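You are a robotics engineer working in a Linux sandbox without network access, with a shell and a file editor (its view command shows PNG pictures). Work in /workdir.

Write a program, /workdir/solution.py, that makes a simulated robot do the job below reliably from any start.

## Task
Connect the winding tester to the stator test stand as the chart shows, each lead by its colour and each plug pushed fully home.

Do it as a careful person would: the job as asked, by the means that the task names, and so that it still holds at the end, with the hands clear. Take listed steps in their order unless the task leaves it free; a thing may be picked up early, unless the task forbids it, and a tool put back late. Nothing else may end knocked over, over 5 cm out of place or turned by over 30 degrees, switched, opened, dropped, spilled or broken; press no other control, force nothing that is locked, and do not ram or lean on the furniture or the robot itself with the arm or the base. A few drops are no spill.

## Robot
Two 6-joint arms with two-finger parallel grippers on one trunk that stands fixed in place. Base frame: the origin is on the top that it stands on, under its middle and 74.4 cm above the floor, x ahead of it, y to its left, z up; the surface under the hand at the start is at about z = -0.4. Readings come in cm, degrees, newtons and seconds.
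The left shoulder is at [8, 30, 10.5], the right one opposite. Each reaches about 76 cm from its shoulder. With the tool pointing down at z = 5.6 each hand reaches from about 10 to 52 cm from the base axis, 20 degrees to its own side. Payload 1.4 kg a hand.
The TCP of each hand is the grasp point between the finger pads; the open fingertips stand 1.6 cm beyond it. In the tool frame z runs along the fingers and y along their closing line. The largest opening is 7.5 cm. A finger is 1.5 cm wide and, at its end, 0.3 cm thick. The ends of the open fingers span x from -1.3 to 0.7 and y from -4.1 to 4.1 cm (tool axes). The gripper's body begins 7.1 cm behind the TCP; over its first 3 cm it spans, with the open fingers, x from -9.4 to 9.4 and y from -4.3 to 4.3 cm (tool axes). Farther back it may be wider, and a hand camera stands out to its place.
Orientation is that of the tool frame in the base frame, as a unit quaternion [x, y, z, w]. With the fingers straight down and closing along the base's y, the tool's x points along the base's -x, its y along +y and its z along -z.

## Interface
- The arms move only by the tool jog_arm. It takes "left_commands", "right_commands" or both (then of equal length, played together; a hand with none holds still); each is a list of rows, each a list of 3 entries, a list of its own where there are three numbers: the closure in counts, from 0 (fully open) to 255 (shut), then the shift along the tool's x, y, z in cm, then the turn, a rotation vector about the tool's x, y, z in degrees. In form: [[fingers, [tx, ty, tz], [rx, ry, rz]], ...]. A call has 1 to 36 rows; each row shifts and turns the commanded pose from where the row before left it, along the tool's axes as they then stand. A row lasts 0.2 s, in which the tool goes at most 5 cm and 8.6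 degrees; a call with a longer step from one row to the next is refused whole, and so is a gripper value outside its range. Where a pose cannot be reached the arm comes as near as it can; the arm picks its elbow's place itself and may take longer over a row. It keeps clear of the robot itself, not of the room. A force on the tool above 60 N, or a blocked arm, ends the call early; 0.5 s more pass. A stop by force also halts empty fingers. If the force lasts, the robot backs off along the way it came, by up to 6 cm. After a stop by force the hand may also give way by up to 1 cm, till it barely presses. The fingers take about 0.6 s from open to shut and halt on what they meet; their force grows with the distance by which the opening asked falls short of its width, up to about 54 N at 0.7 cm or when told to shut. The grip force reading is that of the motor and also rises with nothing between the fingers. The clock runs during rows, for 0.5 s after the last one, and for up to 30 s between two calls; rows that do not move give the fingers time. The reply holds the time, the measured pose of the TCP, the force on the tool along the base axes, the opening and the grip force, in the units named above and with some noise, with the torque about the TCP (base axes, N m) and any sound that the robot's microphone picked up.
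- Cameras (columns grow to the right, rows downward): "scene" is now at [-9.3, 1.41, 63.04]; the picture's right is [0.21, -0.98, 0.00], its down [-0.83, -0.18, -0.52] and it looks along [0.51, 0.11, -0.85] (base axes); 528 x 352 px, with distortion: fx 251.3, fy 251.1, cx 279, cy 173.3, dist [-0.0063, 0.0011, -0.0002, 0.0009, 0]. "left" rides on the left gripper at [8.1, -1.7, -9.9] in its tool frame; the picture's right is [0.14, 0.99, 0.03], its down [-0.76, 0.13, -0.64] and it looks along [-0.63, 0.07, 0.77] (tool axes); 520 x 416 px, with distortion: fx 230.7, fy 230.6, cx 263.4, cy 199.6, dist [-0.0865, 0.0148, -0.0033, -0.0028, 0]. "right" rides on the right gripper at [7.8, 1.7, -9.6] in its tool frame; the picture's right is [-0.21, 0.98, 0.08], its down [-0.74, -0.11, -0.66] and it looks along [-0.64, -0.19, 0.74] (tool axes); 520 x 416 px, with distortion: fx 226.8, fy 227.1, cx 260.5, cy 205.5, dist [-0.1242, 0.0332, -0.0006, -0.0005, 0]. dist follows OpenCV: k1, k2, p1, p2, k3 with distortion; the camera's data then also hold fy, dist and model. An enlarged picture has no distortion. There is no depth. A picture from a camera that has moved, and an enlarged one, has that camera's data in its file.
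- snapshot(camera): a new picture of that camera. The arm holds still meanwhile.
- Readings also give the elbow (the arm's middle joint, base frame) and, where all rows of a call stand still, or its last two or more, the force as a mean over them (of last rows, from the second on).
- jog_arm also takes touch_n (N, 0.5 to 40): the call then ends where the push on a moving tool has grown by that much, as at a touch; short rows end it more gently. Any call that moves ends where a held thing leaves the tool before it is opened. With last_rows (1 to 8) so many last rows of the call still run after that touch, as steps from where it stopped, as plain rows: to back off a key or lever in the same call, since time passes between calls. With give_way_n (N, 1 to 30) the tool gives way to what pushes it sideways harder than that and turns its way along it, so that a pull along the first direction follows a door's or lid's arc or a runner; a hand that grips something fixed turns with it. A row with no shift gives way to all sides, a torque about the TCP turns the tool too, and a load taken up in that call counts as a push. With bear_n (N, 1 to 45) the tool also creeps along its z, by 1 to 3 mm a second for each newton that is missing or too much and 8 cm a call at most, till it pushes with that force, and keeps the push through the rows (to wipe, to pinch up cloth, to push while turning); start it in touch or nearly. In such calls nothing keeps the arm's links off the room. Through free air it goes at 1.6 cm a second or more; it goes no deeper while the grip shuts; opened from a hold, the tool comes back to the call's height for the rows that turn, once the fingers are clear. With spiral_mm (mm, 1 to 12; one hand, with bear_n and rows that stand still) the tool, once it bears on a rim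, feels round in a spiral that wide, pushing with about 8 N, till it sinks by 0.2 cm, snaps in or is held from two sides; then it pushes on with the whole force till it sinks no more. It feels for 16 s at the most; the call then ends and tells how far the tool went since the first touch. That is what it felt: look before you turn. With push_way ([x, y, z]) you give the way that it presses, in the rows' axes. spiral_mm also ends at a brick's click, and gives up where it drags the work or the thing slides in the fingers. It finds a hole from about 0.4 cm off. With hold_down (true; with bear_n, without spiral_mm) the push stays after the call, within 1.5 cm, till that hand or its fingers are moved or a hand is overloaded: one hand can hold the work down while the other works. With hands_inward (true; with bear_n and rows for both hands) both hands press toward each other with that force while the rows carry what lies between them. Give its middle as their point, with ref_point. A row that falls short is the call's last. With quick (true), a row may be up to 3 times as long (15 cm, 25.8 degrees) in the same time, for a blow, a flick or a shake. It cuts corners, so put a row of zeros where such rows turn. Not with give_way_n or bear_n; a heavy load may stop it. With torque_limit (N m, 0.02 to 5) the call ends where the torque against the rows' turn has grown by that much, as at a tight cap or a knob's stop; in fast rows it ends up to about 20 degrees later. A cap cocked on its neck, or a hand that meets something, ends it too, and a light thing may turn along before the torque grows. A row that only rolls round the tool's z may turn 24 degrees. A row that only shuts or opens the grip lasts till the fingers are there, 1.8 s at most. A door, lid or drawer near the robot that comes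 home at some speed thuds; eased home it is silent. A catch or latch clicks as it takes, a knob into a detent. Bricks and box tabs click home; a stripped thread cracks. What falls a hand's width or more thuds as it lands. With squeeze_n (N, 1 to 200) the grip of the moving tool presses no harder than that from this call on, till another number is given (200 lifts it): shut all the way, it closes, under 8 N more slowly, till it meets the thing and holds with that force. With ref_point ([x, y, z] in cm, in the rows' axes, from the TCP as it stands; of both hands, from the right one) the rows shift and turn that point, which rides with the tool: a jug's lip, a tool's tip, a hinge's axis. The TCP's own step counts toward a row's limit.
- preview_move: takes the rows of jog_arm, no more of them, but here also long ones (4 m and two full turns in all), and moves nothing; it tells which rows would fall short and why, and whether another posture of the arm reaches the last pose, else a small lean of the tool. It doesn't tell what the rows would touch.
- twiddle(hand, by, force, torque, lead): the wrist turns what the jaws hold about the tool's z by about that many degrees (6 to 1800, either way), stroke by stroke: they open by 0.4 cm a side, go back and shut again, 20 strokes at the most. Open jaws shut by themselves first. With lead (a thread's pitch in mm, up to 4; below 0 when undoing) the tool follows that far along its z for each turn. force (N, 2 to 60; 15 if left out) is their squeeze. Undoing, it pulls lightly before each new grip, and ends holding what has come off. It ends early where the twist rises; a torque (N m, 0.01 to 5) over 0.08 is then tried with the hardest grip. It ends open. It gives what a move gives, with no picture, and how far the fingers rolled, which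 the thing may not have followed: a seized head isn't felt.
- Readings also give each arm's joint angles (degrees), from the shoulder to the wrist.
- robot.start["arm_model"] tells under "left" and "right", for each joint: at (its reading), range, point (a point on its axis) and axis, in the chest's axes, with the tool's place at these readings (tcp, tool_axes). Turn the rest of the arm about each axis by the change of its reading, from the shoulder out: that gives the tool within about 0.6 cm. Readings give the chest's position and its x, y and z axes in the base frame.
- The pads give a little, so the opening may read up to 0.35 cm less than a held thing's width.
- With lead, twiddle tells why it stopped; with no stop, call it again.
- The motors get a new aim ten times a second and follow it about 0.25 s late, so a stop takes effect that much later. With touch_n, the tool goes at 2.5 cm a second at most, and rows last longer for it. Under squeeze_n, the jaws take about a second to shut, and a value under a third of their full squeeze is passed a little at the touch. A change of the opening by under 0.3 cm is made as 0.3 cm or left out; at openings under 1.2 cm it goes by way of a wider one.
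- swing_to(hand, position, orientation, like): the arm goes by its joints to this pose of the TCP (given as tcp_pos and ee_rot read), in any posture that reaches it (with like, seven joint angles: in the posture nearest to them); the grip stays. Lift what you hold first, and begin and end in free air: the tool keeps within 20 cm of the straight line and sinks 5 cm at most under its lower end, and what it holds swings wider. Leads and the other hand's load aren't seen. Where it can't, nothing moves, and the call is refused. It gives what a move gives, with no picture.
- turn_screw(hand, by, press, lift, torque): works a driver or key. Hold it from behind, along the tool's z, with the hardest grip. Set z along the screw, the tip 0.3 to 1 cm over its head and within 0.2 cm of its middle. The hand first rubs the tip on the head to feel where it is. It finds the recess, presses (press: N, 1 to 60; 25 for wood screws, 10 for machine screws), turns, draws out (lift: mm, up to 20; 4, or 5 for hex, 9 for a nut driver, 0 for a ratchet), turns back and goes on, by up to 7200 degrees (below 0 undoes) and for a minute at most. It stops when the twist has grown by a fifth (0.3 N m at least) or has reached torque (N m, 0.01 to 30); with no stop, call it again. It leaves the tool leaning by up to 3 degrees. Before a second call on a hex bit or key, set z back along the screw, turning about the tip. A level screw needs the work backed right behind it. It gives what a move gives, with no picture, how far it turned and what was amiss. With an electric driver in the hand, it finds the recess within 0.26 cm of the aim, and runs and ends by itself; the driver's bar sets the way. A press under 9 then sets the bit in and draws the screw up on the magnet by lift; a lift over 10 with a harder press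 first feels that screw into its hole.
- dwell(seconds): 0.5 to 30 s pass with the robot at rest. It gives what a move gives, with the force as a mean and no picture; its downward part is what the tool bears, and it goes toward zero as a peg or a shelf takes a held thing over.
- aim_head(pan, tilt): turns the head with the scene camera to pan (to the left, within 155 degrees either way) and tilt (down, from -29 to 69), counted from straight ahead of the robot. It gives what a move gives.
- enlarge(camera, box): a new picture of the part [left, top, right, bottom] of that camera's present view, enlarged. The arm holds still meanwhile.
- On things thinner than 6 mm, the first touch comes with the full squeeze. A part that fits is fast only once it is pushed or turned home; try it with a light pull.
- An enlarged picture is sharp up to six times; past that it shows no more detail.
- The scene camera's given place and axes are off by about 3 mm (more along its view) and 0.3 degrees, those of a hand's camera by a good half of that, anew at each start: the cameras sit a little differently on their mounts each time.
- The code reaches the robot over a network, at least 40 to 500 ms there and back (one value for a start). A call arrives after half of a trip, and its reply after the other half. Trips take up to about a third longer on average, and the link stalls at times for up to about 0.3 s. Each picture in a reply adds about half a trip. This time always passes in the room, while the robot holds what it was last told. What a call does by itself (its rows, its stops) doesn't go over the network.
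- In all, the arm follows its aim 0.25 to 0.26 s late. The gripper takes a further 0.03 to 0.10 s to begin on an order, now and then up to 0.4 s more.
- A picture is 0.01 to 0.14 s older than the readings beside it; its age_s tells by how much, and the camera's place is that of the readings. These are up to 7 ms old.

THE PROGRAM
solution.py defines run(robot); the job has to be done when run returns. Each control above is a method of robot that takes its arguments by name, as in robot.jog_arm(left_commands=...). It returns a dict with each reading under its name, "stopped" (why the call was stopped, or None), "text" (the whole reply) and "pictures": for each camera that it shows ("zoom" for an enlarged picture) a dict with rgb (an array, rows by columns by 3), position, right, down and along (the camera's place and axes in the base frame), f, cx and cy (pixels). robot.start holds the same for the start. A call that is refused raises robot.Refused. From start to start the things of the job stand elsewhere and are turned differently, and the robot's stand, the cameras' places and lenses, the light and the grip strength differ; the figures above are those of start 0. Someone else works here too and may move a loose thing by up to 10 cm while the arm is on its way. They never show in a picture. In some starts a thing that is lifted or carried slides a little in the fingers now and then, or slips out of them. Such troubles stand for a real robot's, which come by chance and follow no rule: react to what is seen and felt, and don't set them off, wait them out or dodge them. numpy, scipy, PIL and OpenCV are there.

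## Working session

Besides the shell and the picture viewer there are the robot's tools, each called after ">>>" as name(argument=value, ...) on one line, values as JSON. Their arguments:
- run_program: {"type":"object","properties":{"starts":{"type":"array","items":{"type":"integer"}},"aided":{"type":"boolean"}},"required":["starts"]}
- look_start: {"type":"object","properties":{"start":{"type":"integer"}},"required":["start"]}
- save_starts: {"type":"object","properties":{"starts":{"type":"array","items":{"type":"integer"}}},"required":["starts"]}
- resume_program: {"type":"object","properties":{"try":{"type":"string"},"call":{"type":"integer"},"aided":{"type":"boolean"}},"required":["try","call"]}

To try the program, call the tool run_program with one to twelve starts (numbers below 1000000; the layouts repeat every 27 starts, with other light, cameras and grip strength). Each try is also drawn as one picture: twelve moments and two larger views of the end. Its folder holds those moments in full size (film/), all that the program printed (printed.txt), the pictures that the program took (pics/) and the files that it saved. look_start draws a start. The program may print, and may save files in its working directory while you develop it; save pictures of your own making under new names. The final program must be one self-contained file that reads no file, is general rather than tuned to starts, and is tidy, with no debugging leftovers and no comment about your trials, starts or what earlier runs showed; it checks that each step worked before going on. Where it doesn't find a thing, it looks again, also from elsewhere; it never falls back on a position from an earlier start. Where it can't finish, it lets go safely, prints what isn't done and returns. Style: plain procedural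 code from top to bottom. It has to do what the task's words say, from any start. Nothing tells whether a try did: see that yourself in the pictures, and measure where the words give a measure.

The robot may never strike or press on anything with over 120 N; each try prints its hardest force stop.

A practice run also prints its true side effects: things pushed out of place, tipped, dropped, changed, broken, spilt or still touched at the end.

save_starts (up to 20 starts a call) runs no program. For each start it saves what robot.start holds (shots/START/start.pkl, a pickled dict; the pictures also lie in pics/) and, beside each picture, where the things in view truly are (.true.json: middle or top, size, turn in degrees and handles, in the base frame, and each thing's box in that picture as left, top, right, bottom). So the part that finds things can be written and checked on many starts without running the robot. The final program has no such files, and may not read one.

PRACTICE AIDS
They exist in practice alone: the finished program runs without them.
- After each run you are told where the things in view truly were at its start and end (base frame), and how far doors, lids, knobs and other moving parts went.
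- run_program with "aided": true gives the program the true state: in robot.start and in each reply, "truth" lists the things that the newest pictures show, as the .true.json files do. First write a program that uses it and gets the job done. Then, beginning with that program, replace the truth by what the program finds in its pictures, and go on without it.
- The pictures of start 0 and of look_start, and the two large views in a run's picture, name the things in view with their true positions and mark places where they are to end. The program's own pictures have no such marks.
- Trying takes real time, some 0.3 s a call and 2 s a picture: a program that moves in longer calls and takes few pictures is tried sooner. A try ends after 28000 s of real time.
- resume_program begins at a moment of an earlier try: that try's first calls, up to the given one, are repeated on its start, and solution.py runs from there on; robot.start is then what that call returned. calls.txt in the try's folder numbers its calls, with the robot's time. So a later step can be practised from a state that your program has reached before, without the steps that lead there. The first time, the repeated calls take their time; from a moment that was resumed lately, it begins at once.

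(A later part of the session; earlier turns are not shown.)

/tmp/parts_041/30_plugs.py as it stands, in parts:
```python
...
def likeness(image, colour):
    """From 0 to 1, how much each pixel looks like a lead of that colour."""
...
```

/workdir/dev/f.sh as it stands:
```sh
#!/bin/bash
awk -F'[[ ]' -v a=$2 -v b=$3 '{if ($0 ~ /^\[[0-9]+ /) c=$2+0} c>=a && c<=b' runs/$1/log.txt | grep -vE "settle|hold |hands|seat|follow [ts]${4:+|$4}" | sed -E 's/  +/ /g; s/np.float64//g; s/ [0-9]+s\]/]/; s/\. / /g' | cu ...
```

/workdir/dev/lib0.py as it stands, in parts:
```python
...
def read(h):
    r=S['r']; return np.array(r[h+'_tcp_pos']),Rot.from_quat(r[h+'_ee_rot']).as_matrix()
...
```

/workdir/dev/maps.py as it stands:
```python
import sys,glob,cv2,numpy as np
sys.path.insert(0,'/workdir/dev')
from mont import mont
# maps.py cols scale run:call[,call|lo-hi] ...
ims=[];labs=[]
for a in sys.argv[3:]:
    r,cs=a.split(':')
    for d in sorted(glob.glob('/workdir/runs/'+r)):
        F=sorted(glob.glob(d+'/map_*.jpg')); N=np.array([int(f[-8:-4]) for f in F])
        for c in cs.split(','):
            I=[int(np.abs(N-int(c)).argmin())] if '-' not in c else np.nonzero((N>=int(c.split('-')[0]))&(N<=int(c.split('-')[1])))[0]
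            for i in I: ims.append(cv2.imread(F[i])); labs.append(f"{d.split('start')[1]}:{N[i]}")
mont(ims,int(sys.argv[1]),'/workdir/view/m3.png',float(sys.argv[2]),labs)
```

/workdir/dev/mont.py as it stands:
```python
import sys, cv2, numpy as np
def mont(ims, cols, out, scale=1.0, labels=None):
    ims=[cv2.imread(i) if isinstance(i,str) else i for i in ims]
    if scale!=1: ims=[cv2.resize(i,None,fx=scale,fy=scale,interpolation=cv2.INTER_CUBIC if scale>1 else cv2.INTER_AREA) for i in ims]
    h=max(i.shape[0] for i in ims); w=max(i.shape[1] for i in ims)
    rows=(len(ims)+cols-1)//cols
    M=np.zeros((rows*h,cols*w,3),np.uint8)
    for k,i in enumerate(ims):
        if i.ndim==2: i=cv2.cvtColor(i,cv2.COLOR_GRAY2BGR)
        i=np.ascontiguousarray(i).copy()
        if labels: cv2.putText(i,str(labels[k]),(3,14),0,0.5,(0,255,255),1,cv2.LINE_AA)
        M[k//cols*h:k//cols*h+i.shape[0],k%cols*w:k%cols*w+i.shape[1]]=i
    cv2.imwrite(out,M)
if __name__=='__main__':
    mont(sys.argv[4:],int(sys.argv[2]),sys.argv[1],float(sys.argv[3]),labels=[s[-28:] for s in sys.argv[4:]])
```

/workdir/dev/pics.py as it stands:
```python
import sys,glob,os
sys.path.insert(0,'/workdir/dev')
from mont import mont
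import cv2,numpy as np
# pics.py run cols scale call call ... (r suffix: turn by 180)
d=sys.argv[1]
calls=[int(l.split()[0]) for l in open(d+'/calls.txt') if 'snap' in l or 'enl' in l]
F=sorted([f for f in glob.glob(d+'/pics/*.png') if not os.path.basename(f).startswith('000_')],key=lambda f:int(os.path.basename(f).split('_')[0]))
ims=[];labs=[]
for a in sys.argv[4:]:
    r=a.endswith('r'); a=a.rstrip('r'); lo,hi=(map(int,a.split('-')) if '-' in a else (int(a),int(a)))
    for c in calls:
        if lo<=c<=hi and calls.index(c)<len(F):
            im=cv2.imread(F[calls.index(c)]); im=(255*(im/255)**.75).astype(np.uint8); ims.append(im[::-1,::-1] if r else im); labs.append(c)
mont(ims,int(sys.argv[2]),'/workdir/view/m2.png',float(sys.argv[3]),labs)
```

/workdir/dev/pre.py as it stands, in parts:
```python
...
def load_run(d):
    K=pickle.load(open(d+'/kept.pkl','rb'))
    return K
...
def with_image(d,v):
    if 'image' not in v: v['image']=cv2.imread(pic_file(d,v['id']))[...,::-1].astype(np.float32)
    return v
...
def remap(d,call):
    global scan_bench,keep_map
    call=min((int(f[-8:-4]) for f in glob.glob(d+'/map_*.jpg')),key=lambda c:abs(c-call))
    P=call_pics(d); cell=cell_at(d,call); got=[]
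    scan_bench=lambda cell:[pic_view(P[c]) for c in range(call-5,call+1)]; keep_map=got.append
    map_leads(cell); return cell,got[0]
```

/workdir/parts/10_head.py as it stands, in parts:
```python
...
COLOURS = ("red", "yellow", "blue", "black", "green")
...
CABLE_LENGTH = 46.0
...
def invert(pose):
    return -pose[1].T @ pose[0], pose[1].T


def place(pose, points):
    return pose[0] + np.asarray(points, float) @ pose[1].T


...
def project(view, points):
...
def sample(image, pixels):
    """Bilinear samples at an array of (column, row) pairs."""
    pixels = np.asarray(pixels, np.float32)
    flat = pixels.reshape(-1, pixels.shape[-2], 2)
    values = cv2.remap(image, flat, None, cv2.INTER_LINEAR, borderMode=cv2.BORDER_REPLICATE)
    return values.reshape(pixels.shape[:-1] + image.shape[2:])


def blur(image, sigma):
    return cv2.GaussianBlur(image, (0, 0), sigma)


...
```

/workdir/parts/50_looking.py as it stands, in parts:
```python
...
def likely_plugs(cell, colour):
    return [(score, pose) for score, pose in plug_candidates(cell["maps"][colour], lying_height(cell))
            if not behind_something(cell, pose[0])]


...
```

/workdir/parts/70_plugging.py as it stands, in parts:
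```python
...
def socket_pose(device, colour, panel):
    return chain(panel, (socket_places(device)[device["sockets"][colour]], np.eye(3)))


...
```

```bash
cd /workdir && python3 dev/sum.py 042 | sed -E 's/<([0-9]+):laid>/L/g'
```

```text
## 41 [10/10 t:-0.0,-0.0,0 s:1.9,2.2,-17] | 64 blu>s rrfw <100:not held> L SETB | 128 blu>s rrdi <159:slid 5 0.40> <166:P0> s5x4 f2 | 211 BACK left True -1.3 0.1 -2.6 <229:back [-1.3 0.1 -2.7]> | 231 blu>t llfw <279:not held> L SETB | 302 BACK left True -1.3 0.1 -2.7 <320:back [-1.3 0.1 -2.7]> | 322 blu>t lldi <324:rolled -15 -7 0> <328:rolled -14 -6 0> <333:slip 2.40> s5x4 | 374 BACK left True -1.3 0.1 -2.7 <392:back [-1.3 0.1 -2.7]> | 396 red>t lldi s5x3 | 448 BACK left True -1.3 0.1 -2.7 <466:back [-1.3 0.1 -2.9]> | 468 red>s llfw <480:slip 4.40> SETB | 496 red>s llfw <508:slip 3.60> <547:p-30> s5x3 | 598 gre>t rrfw <610:slip 6.00> <618:SNAG [ 3 -4 1 1 -5 1.]> SETB | 636 gre>t rrfw <647:slip 3.20> <655:SNAG [ 2 -4 2 5 -8 3.]> SETB | 675 gre>t rrfw <686:wide 0.24> <718:SNAG [-1 -2 1 5 6 1.]> <719:not held> L <724:SNAG [ 2 0 -2 -5 -6 -1.]> SETB | 740 TUG green right 34. -30. 1. <749:tugged 0.33> | 764 yel>t lldi s7x4 f2 | 826 yel>s lrfw <840:NO SPOT> L SETB | 856 yel>s rrfl L | 894 yel>s rrfw <942:p30> <963:slid 7 1.90> <974:stuck 7>  FALSE last@7(1.31) SETB(l3f1) | 989 AGAIN yellow stand short left <1009:P-30> s5x1 | 1044 bla>s rrfw <1090:p15> <1103:slid 7 1.60> <1114:stuck 7>  FALSE last@7(1.36) SETB(l1f1) | 1129 AGAIN black stand short right <1148:p15> s5x2 | 1183 bla>t rrdi s5x5 | 1245 gre>t rrdi s5x4 | 1300 gre>s rrfw <1312:slip 5.60> <1321:SNAG [ 1 -2 -0 7 2 -0.]> SETB | 1344 gre>s rlfw L | 1383 gre>s lldi <1413:P-0> s7x5 END 1475 2298s
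## 49 [10/10 t:-2.1,-1.5,15 s:0.4,0.0,-0] | 64 red>t llfw s5x2 | 134 red>s rrfw <188:slid 5 0.90> <189:stuck 5> <190:no hold> <194:slid 5 0.60> <195:stuck 5>  FALSE last@5(1.17) SETB(l3f1) | 207 BACK right True -1.6 -0.1 4.8 <225:back [ 0 -0.1 1 ]> | 225 AGAIN red stand short left <249:P-15> s5x1 | 284 blu>t lldi s5x2 | 333 blu>s rrfw <377:P0> s7x5 | 431 gre>t rrfw <443:slip -4.90> <452:SNAG [ 2 -2 -1 4 -8 1.]> SETB | 476 gre>t rrfw <488:slip -4.50> <531:slid 5 0.80> <536:p0> s5x3 f2 | 579 gre>s llfw <599:SNAG [ 0 3 -5 3 1 2.]> SETB | 616 gre>s rlfw <618:rolled 13 5 0> <622:rolled 13 5 0> L | 659 gre>s rlfw <661:rolled -19 -11 0> <665:rolled -23 -15 0> L | 704 gre>s llfw <706:rolled 24 16 0> <708:rolled 17 9 0> SETB | 741 TUG green left 28. 14. 1. <746:tugged 2.63> | 759 gre>s lldi <761:rolled -29 -21 1> <765:rolled -29 -21 1> SETB | 784 gre>s llfw <786:rolled -17 -9 0> <790:rolled -17 -9 0> <833:P-0> s5x1 | 878 bla>t rrdi <889:slip 2.40> <911:p15> s5x2 | 952 bla>s rrfl L | 990 bla>s rrdi <1020:P0> s7x4 <1038:slid 7 1.70> | 1064 BACK right True -1.9 0.5 -4.7 <1080:back [-0.3 0.1 -0.3]> | 1084 yel>s lldi <1117:P-15> s7x4 | 1161 yel>t rrdi <1192:p15> s5x2 END 1239 2037s
## 51 [9/10 t:0.0,0.0,0 s:1.2,4.7,-29] | 64 blu>s rrdi <99:slid 7 1.10> <100:stuck 7> <106:P0> s5x1 | 137 BACK left True -1.2 0. -2.7 <155:back [-1.3 -0 -2.6]> | 157 blu>t llfw s5x2 | 234 BACK left True -1.3 -0. -2.6 <252:back [-1.3 -0 -2.6]> | 256 gre>t rrdi s5x2 | 305 BACK left True -1.3 -0. -2.6 <323:back [-1.3 -0 -2.6]> | 325 gre>s rlfw L | 359 BACK left True -1.3 -0. -2.6 <377:back [-1.2 -0 -2.6]> | 379 gre>s lldi TFunseen@381 SETB | 392 gre>s llfw <394:rolled 38 24 0> <403:slip 2.80> SETB | 424 gre>s llfw <426:rolled 16 0 0> <466:not held> L SETB | 491 TUG green left 27. -9. 1. <500:tugged 0.35> | 513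 gre>s llfw <525:slip 3.00> <570:p-15> <624:  limit at 60 N (the readings are fr> <688:slid 5 2.10> <699:stuck 5> f6 FALSE last@5(1.41) SETB(l16f6) | 721 bla>s rrdi <751:P0> s5x2 | 792 bla>t llfw s5x3 | 859 red>t lldi s5x2 | 910 red>s rrfl L | 949 red>s rrdi <980:P30> s5x1 | 1021 yel>t llfw s5x2 | 1088 yel>s rrfw <1102:joint 4 at its end (1 is at the shou> SETB | 1121 yel>s rrfw <1168:P15> s5x2 | 1209 AGAIN green stand short left  FALSE last@None(None) SETB(l3f0) <1239:no way green 1> | 1239 TUG green right 32. -18. 1. <1248:tugged 0.36> SETB | 1259 TUG green right 33. -17. 1. <1266:tugged 0.36> <1278:no way green 1> | 1278 TUG green right 29. -12. 1. <1283:tugged 0.00> SETB | 1297 gre>s llfw TF0.00@1309 SETB | 1323 gre>s llfw TF0.00@1335 SETB | 1347 TUG green right 28. -12. 1. <1354:tugged 0.28> | 1367 gre>s lldi <1378:slip 2.60> <1397:P-0> L SETB(l12f10) | 1621 gre>s lldi <1641:not held> L SETB | 1666 gre>s llfw <1712: the held thing left the tool; the c> <1712:P-0> L SETB(l13f10) | 1955 TUG green right 18. -18. 1. <1965:tugged 0.37> END 1984 3025s
## 57 [10/10 t:-0.1,0.6,-1 s:1.5,1.1,-7] | 55 FREE blue right | 119 FREE blue left | 222 BACK right True 2.7 -1.5 12.7 <239:back [ 2.1 -0.9 9.9]> | 243 gre>t rrdi s7x6 | 302 BACK left True 2.1 -0.9 9.9 <320:back [ 1.2 -0.5 5.7]> | 322 gre>s llfw <375:slid 5 0.40> <380:P-0> s11x11 f2 | 444 BACK left True 0.7 -0.7 8.9 <463:back [ 0.4 -0.8 4.1]> | 467 blu>s rrfw <479:slip 4.00> SETB | 518 blu>s rrfw <520:rolled 28 20 0> L | 556 blu>t llfw s5x6 | 637 blu>s rrfw <639:rolled 28 20 0> L | 673 blu>s rrfw <675:rolled 25 17 0> <679:rolled 29 21 0> SETB | 720 blu>s rrfw <722:rolled 24 4 0> <725:rolled 26 6 0> <763:P0> s5x4 | 812 red>t llfw s5x5 | 883 red>s llfw <926:P-15> s11x9 | 986 BACK right True -0.4 -1.8 11.4 <1002:back [-0.4 -1.2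 10.2]> | 1006 yel>s rrfw <1054:P30> s5x4 | 1101 yel>t llfl L | 1138 yel>t lldi s5x5 | 1198 bla>t rrdi s5x6 | 1259 bla>s rrfw <1305:P0> s5x5 END 1358 2564s
```

```bash
cd /workdir && tail -qn1 runs/042_start*/log.txt; for s in 41 51; do grep -E "follow s" runs/042_start$s/log.txt | sed -E 's/ [0-9]+s\] follow stand \([^)]*\)//; s/\{.*//; s/  +/ /g' | awk '{k=int($3)" "int($5/2); if (k!=p) printf "%s ", $0; p=k}'; echo; done; dev/f.sh 042_start51 560 702 "drive|sight|travel|line|candidate|grip " | cut -c1-135| head -60
```

```text
[1475 2298s] END real 4353.72 cpu 360.72
[1239 2037s] END real 3604.10 cpu 310.05
[1984 3025s] END real 7446.06 cpu 376.41
[1358 2564s] END real 3825.94 cpu 294.80
[46 [ 38.7 -26.55 -2.02]  [205 [ 39.99 -26.64 0.58]  [584 [ 41.18 -27.49 0.73]  [983 [ 43.2 -25.88 -4.57]  [1034 [ 43.34 -25.15 -13.58]  [1123 [ 44.28 -25.49 -8.07]  [1175 [ 44.71 -25.46 -6.72]  [1331 [ 40.35 -24.26 -18.17]  
[46 [ 38.84 -23.89 2.27]  [131 [ 40.07 -23.92 4.94]  [711 [ 42.35 -23.56 -3.64]  [1011 [ 42.28 -23.71 -4.07]  [1253 [ 40.53 -20.42 -17.91]  [1271 [ 39.26 -17.54 -28.01]  [1315 [ 39.76 -18.84 -24.26]  [1949 [ 40. -19.16 -26.91]  
[564] held green [ 0.04 -0.03 -0.03] 0.75 [ 0.45 -0.01 0.26]
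[564] pitch 2.20 0.98 1.88
[564] sits True 0.45 0.26 -0.89
[569] pinch [ 0 0.05 -0.1 ]
[570] !! p-15
[577] FED green stand left [-0.85 0 0.1 ]
[579] bear 5.00 [-0.96 0.18 -0.97] [2.3, 0.3, 26.0]
[581] PUSH green stand 5 [ 0.63 -0.31 0.47] [ 0.02 -0 -0.02] [-17.7 -1.1 1.5] first [-0.69 -0.3 -0.24]
[592] miss slipped 5
[599] FED green stand left [-0.85 0 0.1 ]
[601] bear 5.00 [-1.55 0.24 -0.96] [2.4, 1.8, 25.7]
[603] PUSH green stand 5 [ 0.65 -0.44 0.46] [ 0.28 0.08 -0.17] [-17.5 0.5 0.9] first [ 0.25 -0.1 -0.02]
[614] miss slipped 5
[621] FED green stand left [-0.85 0.1 0.05]
[623] bear 5.00 [-2 0.29 -1 ] [1.7, 1.3, 26.2]
[624] SAYS stopped in row 6 (right hand): the force on the tool passed its limit at 60 N (the readings are from after the stop); the co
[624] STOPPED left stopped in row 6 (right hand): the force on the tool passed its limit at 60 N (the readings are from after the stop)
[635] miss stuck 5
[644] FED green stand left [-0.85 0 0.24]
[646] bear 5.00 [-3.3 0.12 -1.75] [2.4, 0.6, 27.7]
[648] PUSH green stand 5 [ 0.72 -1.61 2.04] [0.28 0.15 0.04] [-22.1 0.5 0.2] first [ 0.32 -0.2 0.15]
[659] miss slipped 5
[666] FED green stand left [-0.85 0 -0.03]
[668] bear 5.00 [-3.39 0.23 -1.81] [1.3, 2.1, 26.3]
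[670] PUSH green stand 5 [ 0.62 -1.37 1.85] [ 0.39 0.11 -0.24] [-21.8 0.1 0.4] first [ 0.36 -0 -0.06]
[681] miss slipped 5
[684] FED green stand left [-0.85 -0.1 0.1 ]
[686] bear 5.00 [-5.81 -1.27 -3.64] [-0.2, -0.4, 22.5]
[688] PUSH green stand 5 [ 1.41 -0.4 3.94] [ 2.29 0.15 -5.21] [-22.2 -6.3 8.4] first [ 0.32 -0.02 0.06]
[688] !! slid 5 2.10
[699] !! stuck 5
```

```bash
cd /workdir && dev/f.sh 042_start51 1380 1600 "drive|sight|travel|line|candidate|grip |miss|bear" | cut -c1-125| head -34; python3 dev/pics.py runs/042_start51 3 0.9 571 578r-584r 1390-1392 1398 1403r-1408r 2>/dev/null || python3 dev/pics.py runs/042_start51 3 0.9 571 578-581r 1388-1391r 1398 1403-1406r
```

```text
[1389] held green [-1.1 -0.04 0.23] 0.46 [0.84 0.03 0.05]
[1389] pitch -1.10 10.35 13.23
[1389] sits True 0.82 0.07 0.13
[1396] pinch [ 0.22 -0.15 0.11]
[1397] !! P-0
[1406] FED green stand left [-0.85 0 0.1 ]
[1410] PUSH green stand 5 [-0.48 0.01 0.3 ] [ 0.16 -0.09 -0.06] [-1.9 -0.4 0.5] first [-0.48 0.08 -0.19]
[1424] FED green stand left [-0.85 0 0.1 ]
[1428] PUSH green stand 5 [-0.44 -0.15 0.21] [ 0.14 -0.07 -0.07] [-2 -0.7 0.4] first [-0.48 0.02 -0.27]
[1442] FED green stand left [-0.85 0.1 0.05]
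[1446] PUSH green stand 5 [-0.47 0.02 0.05] [ 0.13 -0.05 0.05] [-1.9 -0.2 0.4] first [-0.52 0.18 -0.33]
[1460] FED green stand left [-0.85 0 0.24]
[1464] PUSH green stand 5 [-0.43 -0.08 0.22] [ 0.08 -0.05 0.04] [-1.8 -0.4 0.4] first [-0.5 0.01 -0.1 ]
[1467] PUSH green stand 7 [-0.46 -0 0.2 ] [ 0.09 -0.06 -0.16] [-1.9 -0.1 1 ] first [-0.5 0.01 -0.1 ]
[1470] PUSH green stand 9 [-0.45 -0.01 0.19] [ 0.13 -0.04 -0.19] [-1.8 -0.2 0.8] first [-0.5 0.01 -0.1 ]
[1484] FED green stand left [-0.85 0 -0.03]
[1488] PUSH green stand 5 [-0.46 -0.23 -0.1 ] [ 0.18 -0.04 -0.07] [-2.2 -0.2 0.4] first [-0.48 -0.04 -0.45]
[1502] FED green stand left [-0.85 -0.1 0.1 ]
[1506] PUSH green stand 5 [-0.47 -0.25 0.07] [ 0.05 -0.06 0.05] [-1.8 -0.5 0.5] first [-0.51 -0.09 -0.29]
[1520] FED green stand left [-0.85 0 0.4 ]
[1524] PUSH green stand 5 [-0.44 0.02 0.35] [ 0.12 -0.02 0.08] [-2 -0.6 0.5] first [-0.47 0.07 -0.01]
[1538] FED green stand left [-0.85 0 -0.17]
[1542] PUSH green stand 5 [-0.42 -0.09 -0.12] [ 0.15 -0.02 0.23] [-2 -0.6 0.4] first [-0.45 0.04 -0.63]
[1556] FED green stand left [-0.85 0 0.55]
[1560] PUSH green stand 5 [-0.42 -0.03 0.54] [ 0.1 -0.02 0.16] [-2 -0.4 0.4] first [-0.49 -0 0.14]
[1574] FED green stand left [-0.85 0 0.7 ]
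[1578] PUSH green stand 5 [-0.43 -0.06 0.64] [ 0.08 -0.04 0.13] [-2 -0.1 0.4] first [-0.5 -0.01 0.37]
[1581] PUSH green stand 7 [-0.43 -0 0.75] [ 0.13 -0.01 -0.04] [-1.8 -0.2 1 ] first [-0.5 -0.01 0.37]
[1598] spot [ 28 -14 0.14] -45.00 1.55 1.00
[1598] !! laid
```

View /workdir/view/m2.png

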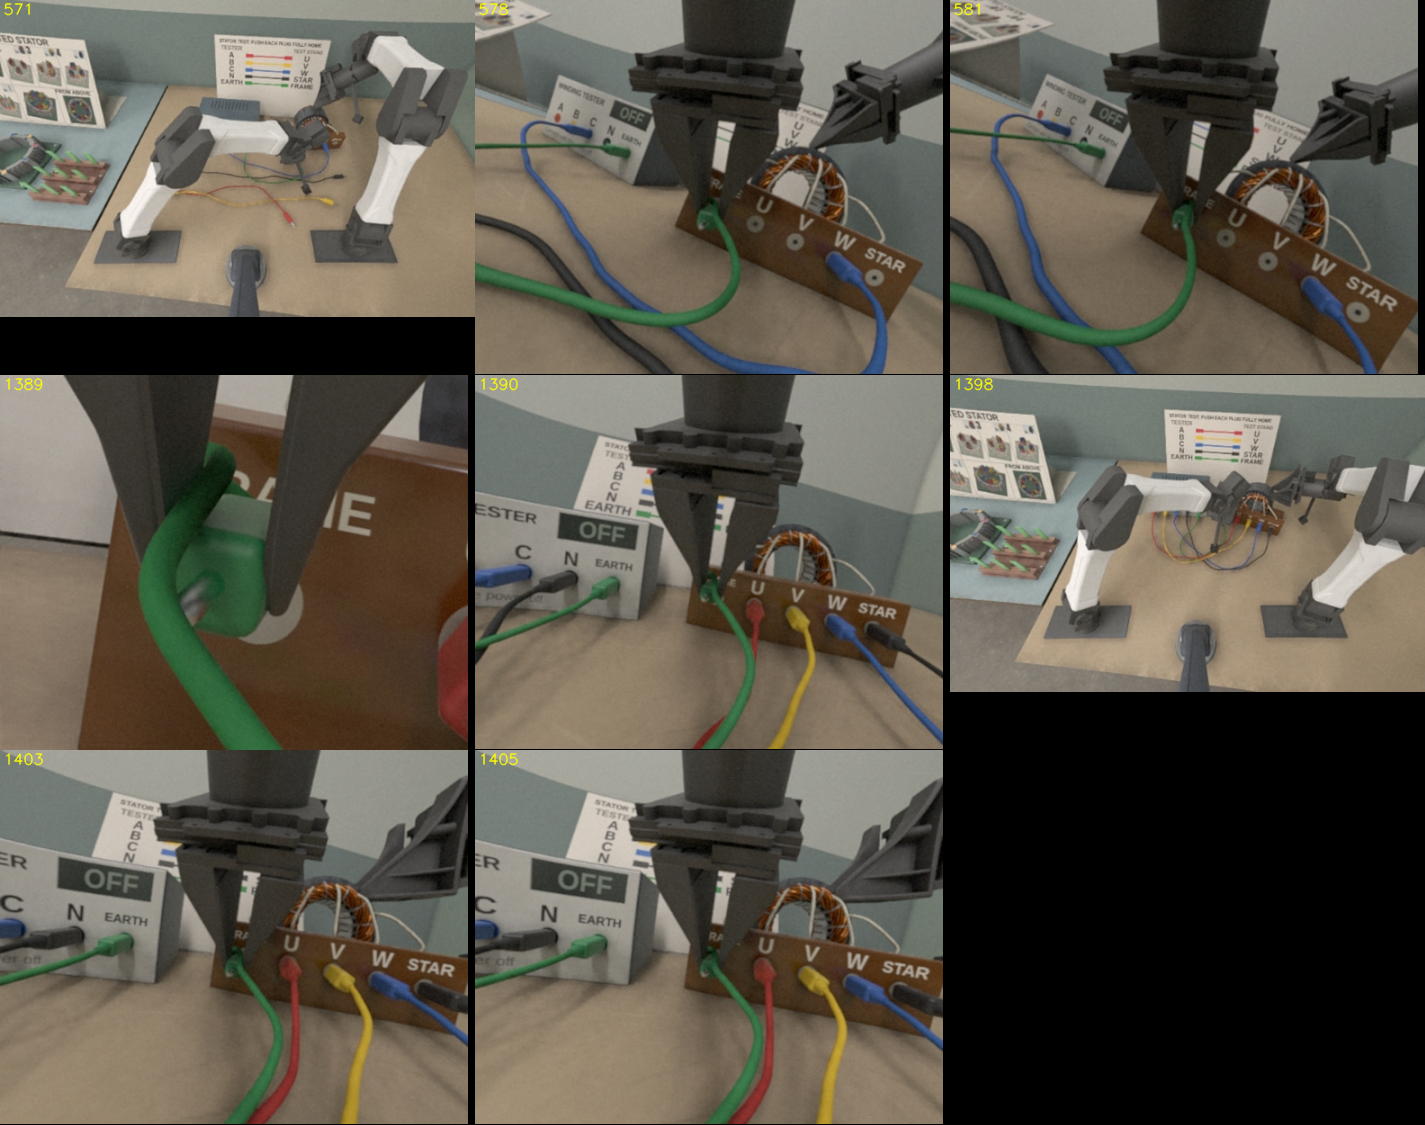

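```bash
cd /workdir && dev/f.sh 042_start51 325 470 "drive|travel|line|candidate|ready|pitch|ROUND" | cut -c1-100 | grep -vE "sight green [0-9.]+ (30|-30|0 15|0 -15)"; python3 dev/maps.py 4 0.33 042_start51:323,357,422,511,1365 042_start49:577,614,657,702,739,782 042_start57:516
```

```text
[325] == PLUG green stand right left fwd
[327] sight green 2.00 0 0 off [-0.08 0.38 0.18] [-0.57 -0.96 1.77] 0.87
[331] sight green 0.80 0 0 off [-0.07 0.01 0.03] [-1.33 -1.08 -0.14] 0.89
[333] sight green 0.50 0 0 off [-0.04 0.04 -0.04] [-0.98 -0.03 0.25] 0.89
[333] rel [ 0 -0.34 0.37] 0.05 [-0.2, -0.3, 2.1]
[337] spot [ 32 -18 0.26] -90.00 1.73 0.68
[337] !! laid
[359] == BACK left True [-1.3 -0 -2.6]
[363] pinch [ 0.15 -0.03 0.41]
[377] !! back [-1.2 -0 -2.6]
[379] == PLUG green stand left left direct
[381] sight green 2.00 0 0 off [-0.45 -0.25 0.86] [-8.74 -3.99 -2.53] 0.46
[381] TAKE FAILED unseen
[381] SETBACK green
[391] grip 0.63 left [[ 0 28 0 0.3]]
[392] == PLUG green stand left left fwd
[394] sight green 2.00 0 0 off [-0.36 -0.19 0.91] [-19.03 -3.78 -1.55] 0.54
[394] !! rolled 38 24 0
[398] sight green 0.80 0 0 off [-0.98 -0.62 0.32] [ 8.39 -1.46 9.25] 0.55
[402] sight green 0.50 0 0 off [-0.41 0.03 0.1 ] [ 5.38 -1.48 0.56] 0.61
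[402] rel [-0.27 0.13 -0.12] 24.95 [-1.6, 2.5, -2.4]
[403] !! slip 2.80
[410] SETBACK green
[423] grip 0.40 left [[ 0 28 24 0.3]]
[424] == PLUG green stand left left fwd
[426] sight green 2.00 0 0 off [ 0.3 -0.26 0.3 ] [15.92 -2.27 -0.49] 0.88
[426] !! rolled 16 0 0
[430] sight green 0.80 0 0 off [-0.25 0.05 0.2 ] [16.81 -2.11 0.55] 0.88
[434] sight green 0.50 0 0 off [ 0.1 0.45 -0.02] [ 7.6 -1.34 -9.9 ] 0.72
[434] rel [-0.31 -0.53 0.82] 23.16 [6.4, -9.9, 1.1]
[438] spot [ 34 -14 0.57] -90.00 0.83 1.00
[448] pivot 22.01 33.53 pad [-0.03 0.15 0.57] grip 5.20 1.28
[450] parted 1.52 1.57 0.30
[451] rel [-0.35 0 0.98] 41.87 [0.8, -1.1, -0.4]
[452] held green [-0.15 -0.23 0.18] 0.44 [0.25 0.15 0.41]
[452] held green [ 0.99 -0 -0.05] 0.45 [-0.89 -0.08 0.63]
[452] sits True -0.83 0.66 1.23
[466] held green [-0.05 -0.02 -0.23] 0.53 [-0.78 -0.06 0.9 ]
[466] sits True -0.78 0.90 1.23
[466] !! not held
[466] spot [ 32 -18 0.57] -90.00 0.70 0.43
[466] !! laid
```

View /workdir/view/m3.png

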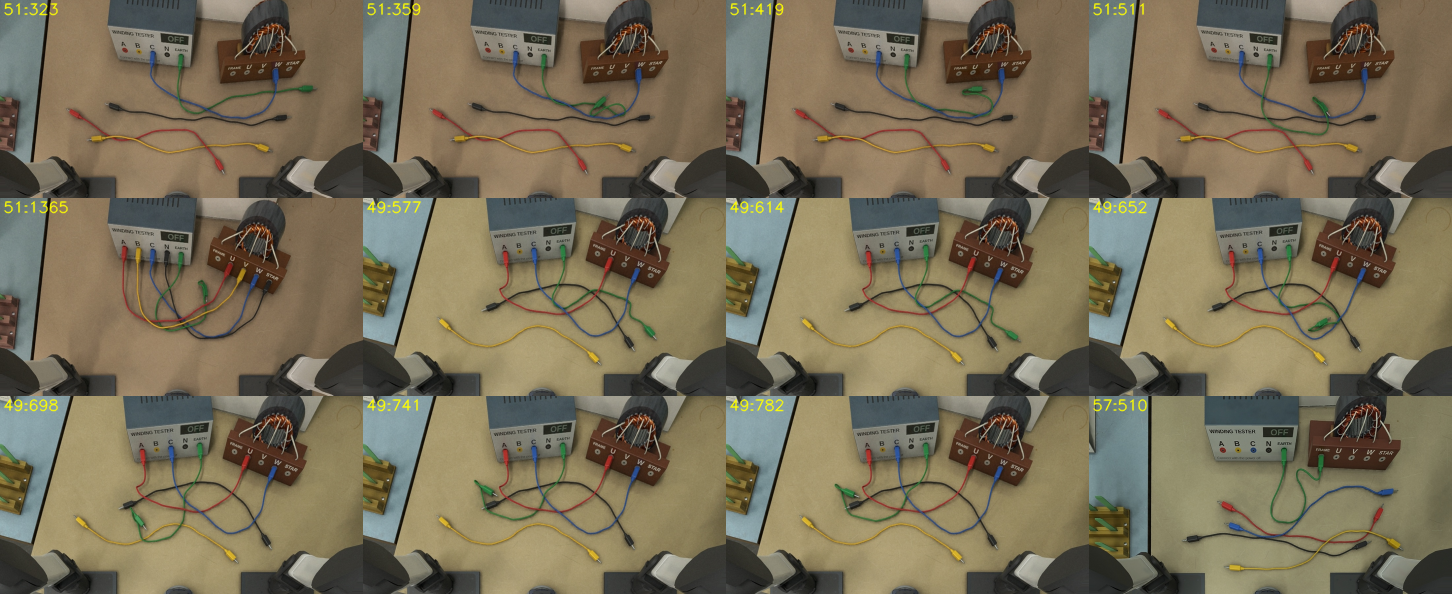

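```bash
cd /workdir && cat > /tmp/t24.py <<'EOF'
exec(open('/workdir/dev/pre.py').read())
VERB[0]=False
L=pickle.load(open('/tmp/layouts.pkl','rb')); out={}
for k in sorted(L):
    d=os.path.dirname(L[k]); call=int(L[k].split('_')[-1][:-4])
    try:
        cell,_=remap(d,call)
    except Exception as e: print(k,'err',e); continue
    out[k]=({c:[p for _,p in likely_plugs(cell,c)[:2]] for c in COLOURS},cell['devices'],d)
pickle.dump(out,open('/tmp/plugs.pkl','wb'))
EOF
cat > /tmp/t25.py <<'EOF'
exec(open('/workdir/dev/pre.py').read())
VERB[0]=False; R=[]
for d in sorted(glob.glob('runs/04[12]_start*')):
    K=[k for k in load_run(d) if k['kind']=='fit' and k['search']==2.0]; seen=set()
    for k in K:
        if k['call'] in seen: continue
        seen.add(k['call']); v=with_image(d,k['view']); sh=likeness(blur(v['image'],1.0),k['colour']).astype(np.float32)
        cone=np.array(list(itertools.product((2.1,2.4,2.7),(-0.25,0,0.25),[0])))
        f,r=[sample(sh,project(v,place(k['pose'],cone*s))).mean() for s in (1,-1)]
        R.append((f-r,f,r,d[5:],k['call'],k['colour'])); del v['image']
R.sort(reverse=True); print(len(R),np.percentile([r[0] for r in R],[10,50,90]))
for r in R[:12]: print(*[f'{x:.2f}' for x in r[:3]],*r[3:])
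EOF
python3 /tmp/t24.py & python3 /tmp/t25.py; wait
cat > /tmp/t26.py <<'EOF'
exec(open('/workdir/dev/pre.py').read())
import re
O=pickle.load(open('/tmp/plugs.pkl','rb'))
def hanging(devs,colour):
    a,b=[socket_pose(d,colour,d['pose']) for d in devs.values()]
    out=12+(CABLE_LENGTH-np.linalg.norm(a[0]-b[0]))/2; t=np.linspace(0,1,40)[:,None]
    return (1-t)**3*a[0]+3*t*(1-t)**2*place(a,[-out,0,0])+3*t*t*(1-t)*place(b,[-out,0,0])+t**3*b[0]
T=[0,0]
for k,(P,devs,d) in O.items():
    cov={(a,b):sum(np.exp(-(cdist(hanging(devs,a)[:,:2],[p[0][:2]]).min()/4.5)**2) for p in P[b]) for a in COLOURS for b in COLOURS if a!=b}
    ahead={c:max([max(place(invert(dv['pose']),p[0])[0] for dv in devs.values())+p[0][0] for p in P[c]],default=0) for c in COLOURS}
    def order(new):
        left=list(COLOURS); o=[]
        while left:
            c=min(left,key=lambda a:-0.02*ahead[a]+new*(sum(cov[a,b]-cov[b,a] for b in left if b!=a)-0.5*(a=='green')))
            o.append((c,sum(cov[a,c] for a,_ in o))); left.remove(c)
        T[new]+=sum(min(x,1) for _,x in o)
        return ' '.join(c[:3]+(f'{x:.1f}' if x>.25 else '') for c,x in o)
    ev=[]; 
    for l in open(d+'/log.txt'):
        if '== PLUG' in l: cur=l.split()[4][:3]
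        if '!! slip ' in l or 'seek' in l or 'SNAG' in l: ev.append(cur)
    print(k,order(0),'=>',order(1),'| actual',{c:ev.count(c) for c in set(ev)})
print(T)
EOF
python3 /tmp/t26.py
```

```text
244 [-0.86 -0.63  0.  ]
0.99 0.99 0.00 042_start49 661 green
0.94 0.94 0.00 041_start35 1611 green
0.73 0.73 0.00 042_start51 1299 green
0.68 0.88 0.20 042_start51 1369 green
0.63 0.63 0.00 042_start51 515 green
0.47 0.61 0.15 041_start57 367 green
0.36 0.67 0.30 041_start52 221 green
0.22 0.42 0.20 041_start35 756 green
0.21 0.94 0.73 042_start41 498 red
0.19 0.82 0.64 042_start51 1623 green
0.18 0.95 0.77 041_start49 307 blue
0.15 0.77 0.62 042_start51 1668 green
11 err [Errno 2] No such file or directory: 'runs/035_start38/calls.txt'
13 err [Errno 2] No such file or directory: 'runs/035_start40/calls.txt'
0 gre blu red bla yel => gre blu red bla yel | actual {}
1 blu red1.0 gre bla yel => red blu0.9 gre bla yel | actual {'yel': 1, 'blu': 3}
2 blu gre bla red1.0 yel => gre blu red0.4 bla yel | actual {'blu': 1, 'red': 3}
3 gre red blu yel bla => gre red blu yel bla | actual {'gre': 3, 'blu': 2, 'red': 1}
4 blu gre0.9 red yel bla => gre blu red yel bla | actual {}
5 blu gre bla red0.9 yel => gre blu red0.4 bla yel | actual {'blu': 4, 'red': 1}
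6 blu red gre0.5 bla yel => gre blu red bla yel | actual {'gre': 1}
7 blu gre red bla yel => gre blu red bla yel | actual {}
8 blu red gre0.7 bla yel => blu gre red bla yel | actual {'gre': 9, 'red': 3}
9 blu yel gre red bla => gre blu red yel bla | actual {'yel': 1, 'gre': 1, 'blu': 1}
10 bla blu0.9 gre red yel => gre red blu bla yel | actual {'blu': 1}
12 blu gre0.6 red yel bla => gre blu red yel bla | actual {'gre': 1}
14 blu red0.5 gre0.9 yel bla => gre red blu yel bla | actual {'gre': 1}
15 red gre0.4 blu1.1 bla yel => gre blu0.3 red1.0 bla yel | actual {'blu': 1}
16 red gre blu bla yel => gre red blu bla yel | actual {}
17 red blu0.5 gre0.9 bla yel => blu gre0.4 red0.9 yel bla | actual {}
18 blu red gre1.0 bla yel => gre blu red bla yel | actual {'blu': 1}
19 blu gre0.5 red bla yel => gre blu red bla yel | actual {}
20 gre blu red bla yel0.8 => gre blu red bla yel0.8 | actual {'yel': 2}
21 blu gre0.9 red bla yel => gre blu red bla yel | actual {}
22 red blu0.6 gre0.5 bla yel => red blu0.6 gre0.5 bla yel | actual {'gre': 3}
23 gre yel blu red bla => gre blu yel red bla | actual {'blu': 1}
24 blu gre bla red yel => gre blu bla red yel | actual {}
25 blu gre0.3 red0.3 yel bla => gre blu red0.3 yel bla | actual {'gre': 1, 'blu': 1}
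26 gre blu bla red1.5 yel => gre blu red0.6 bla0.5 yel | actual {'gre': 1, 'red': 8}
[np.float64(20.086347710324702), np.float64(10.592827300008103)]
```

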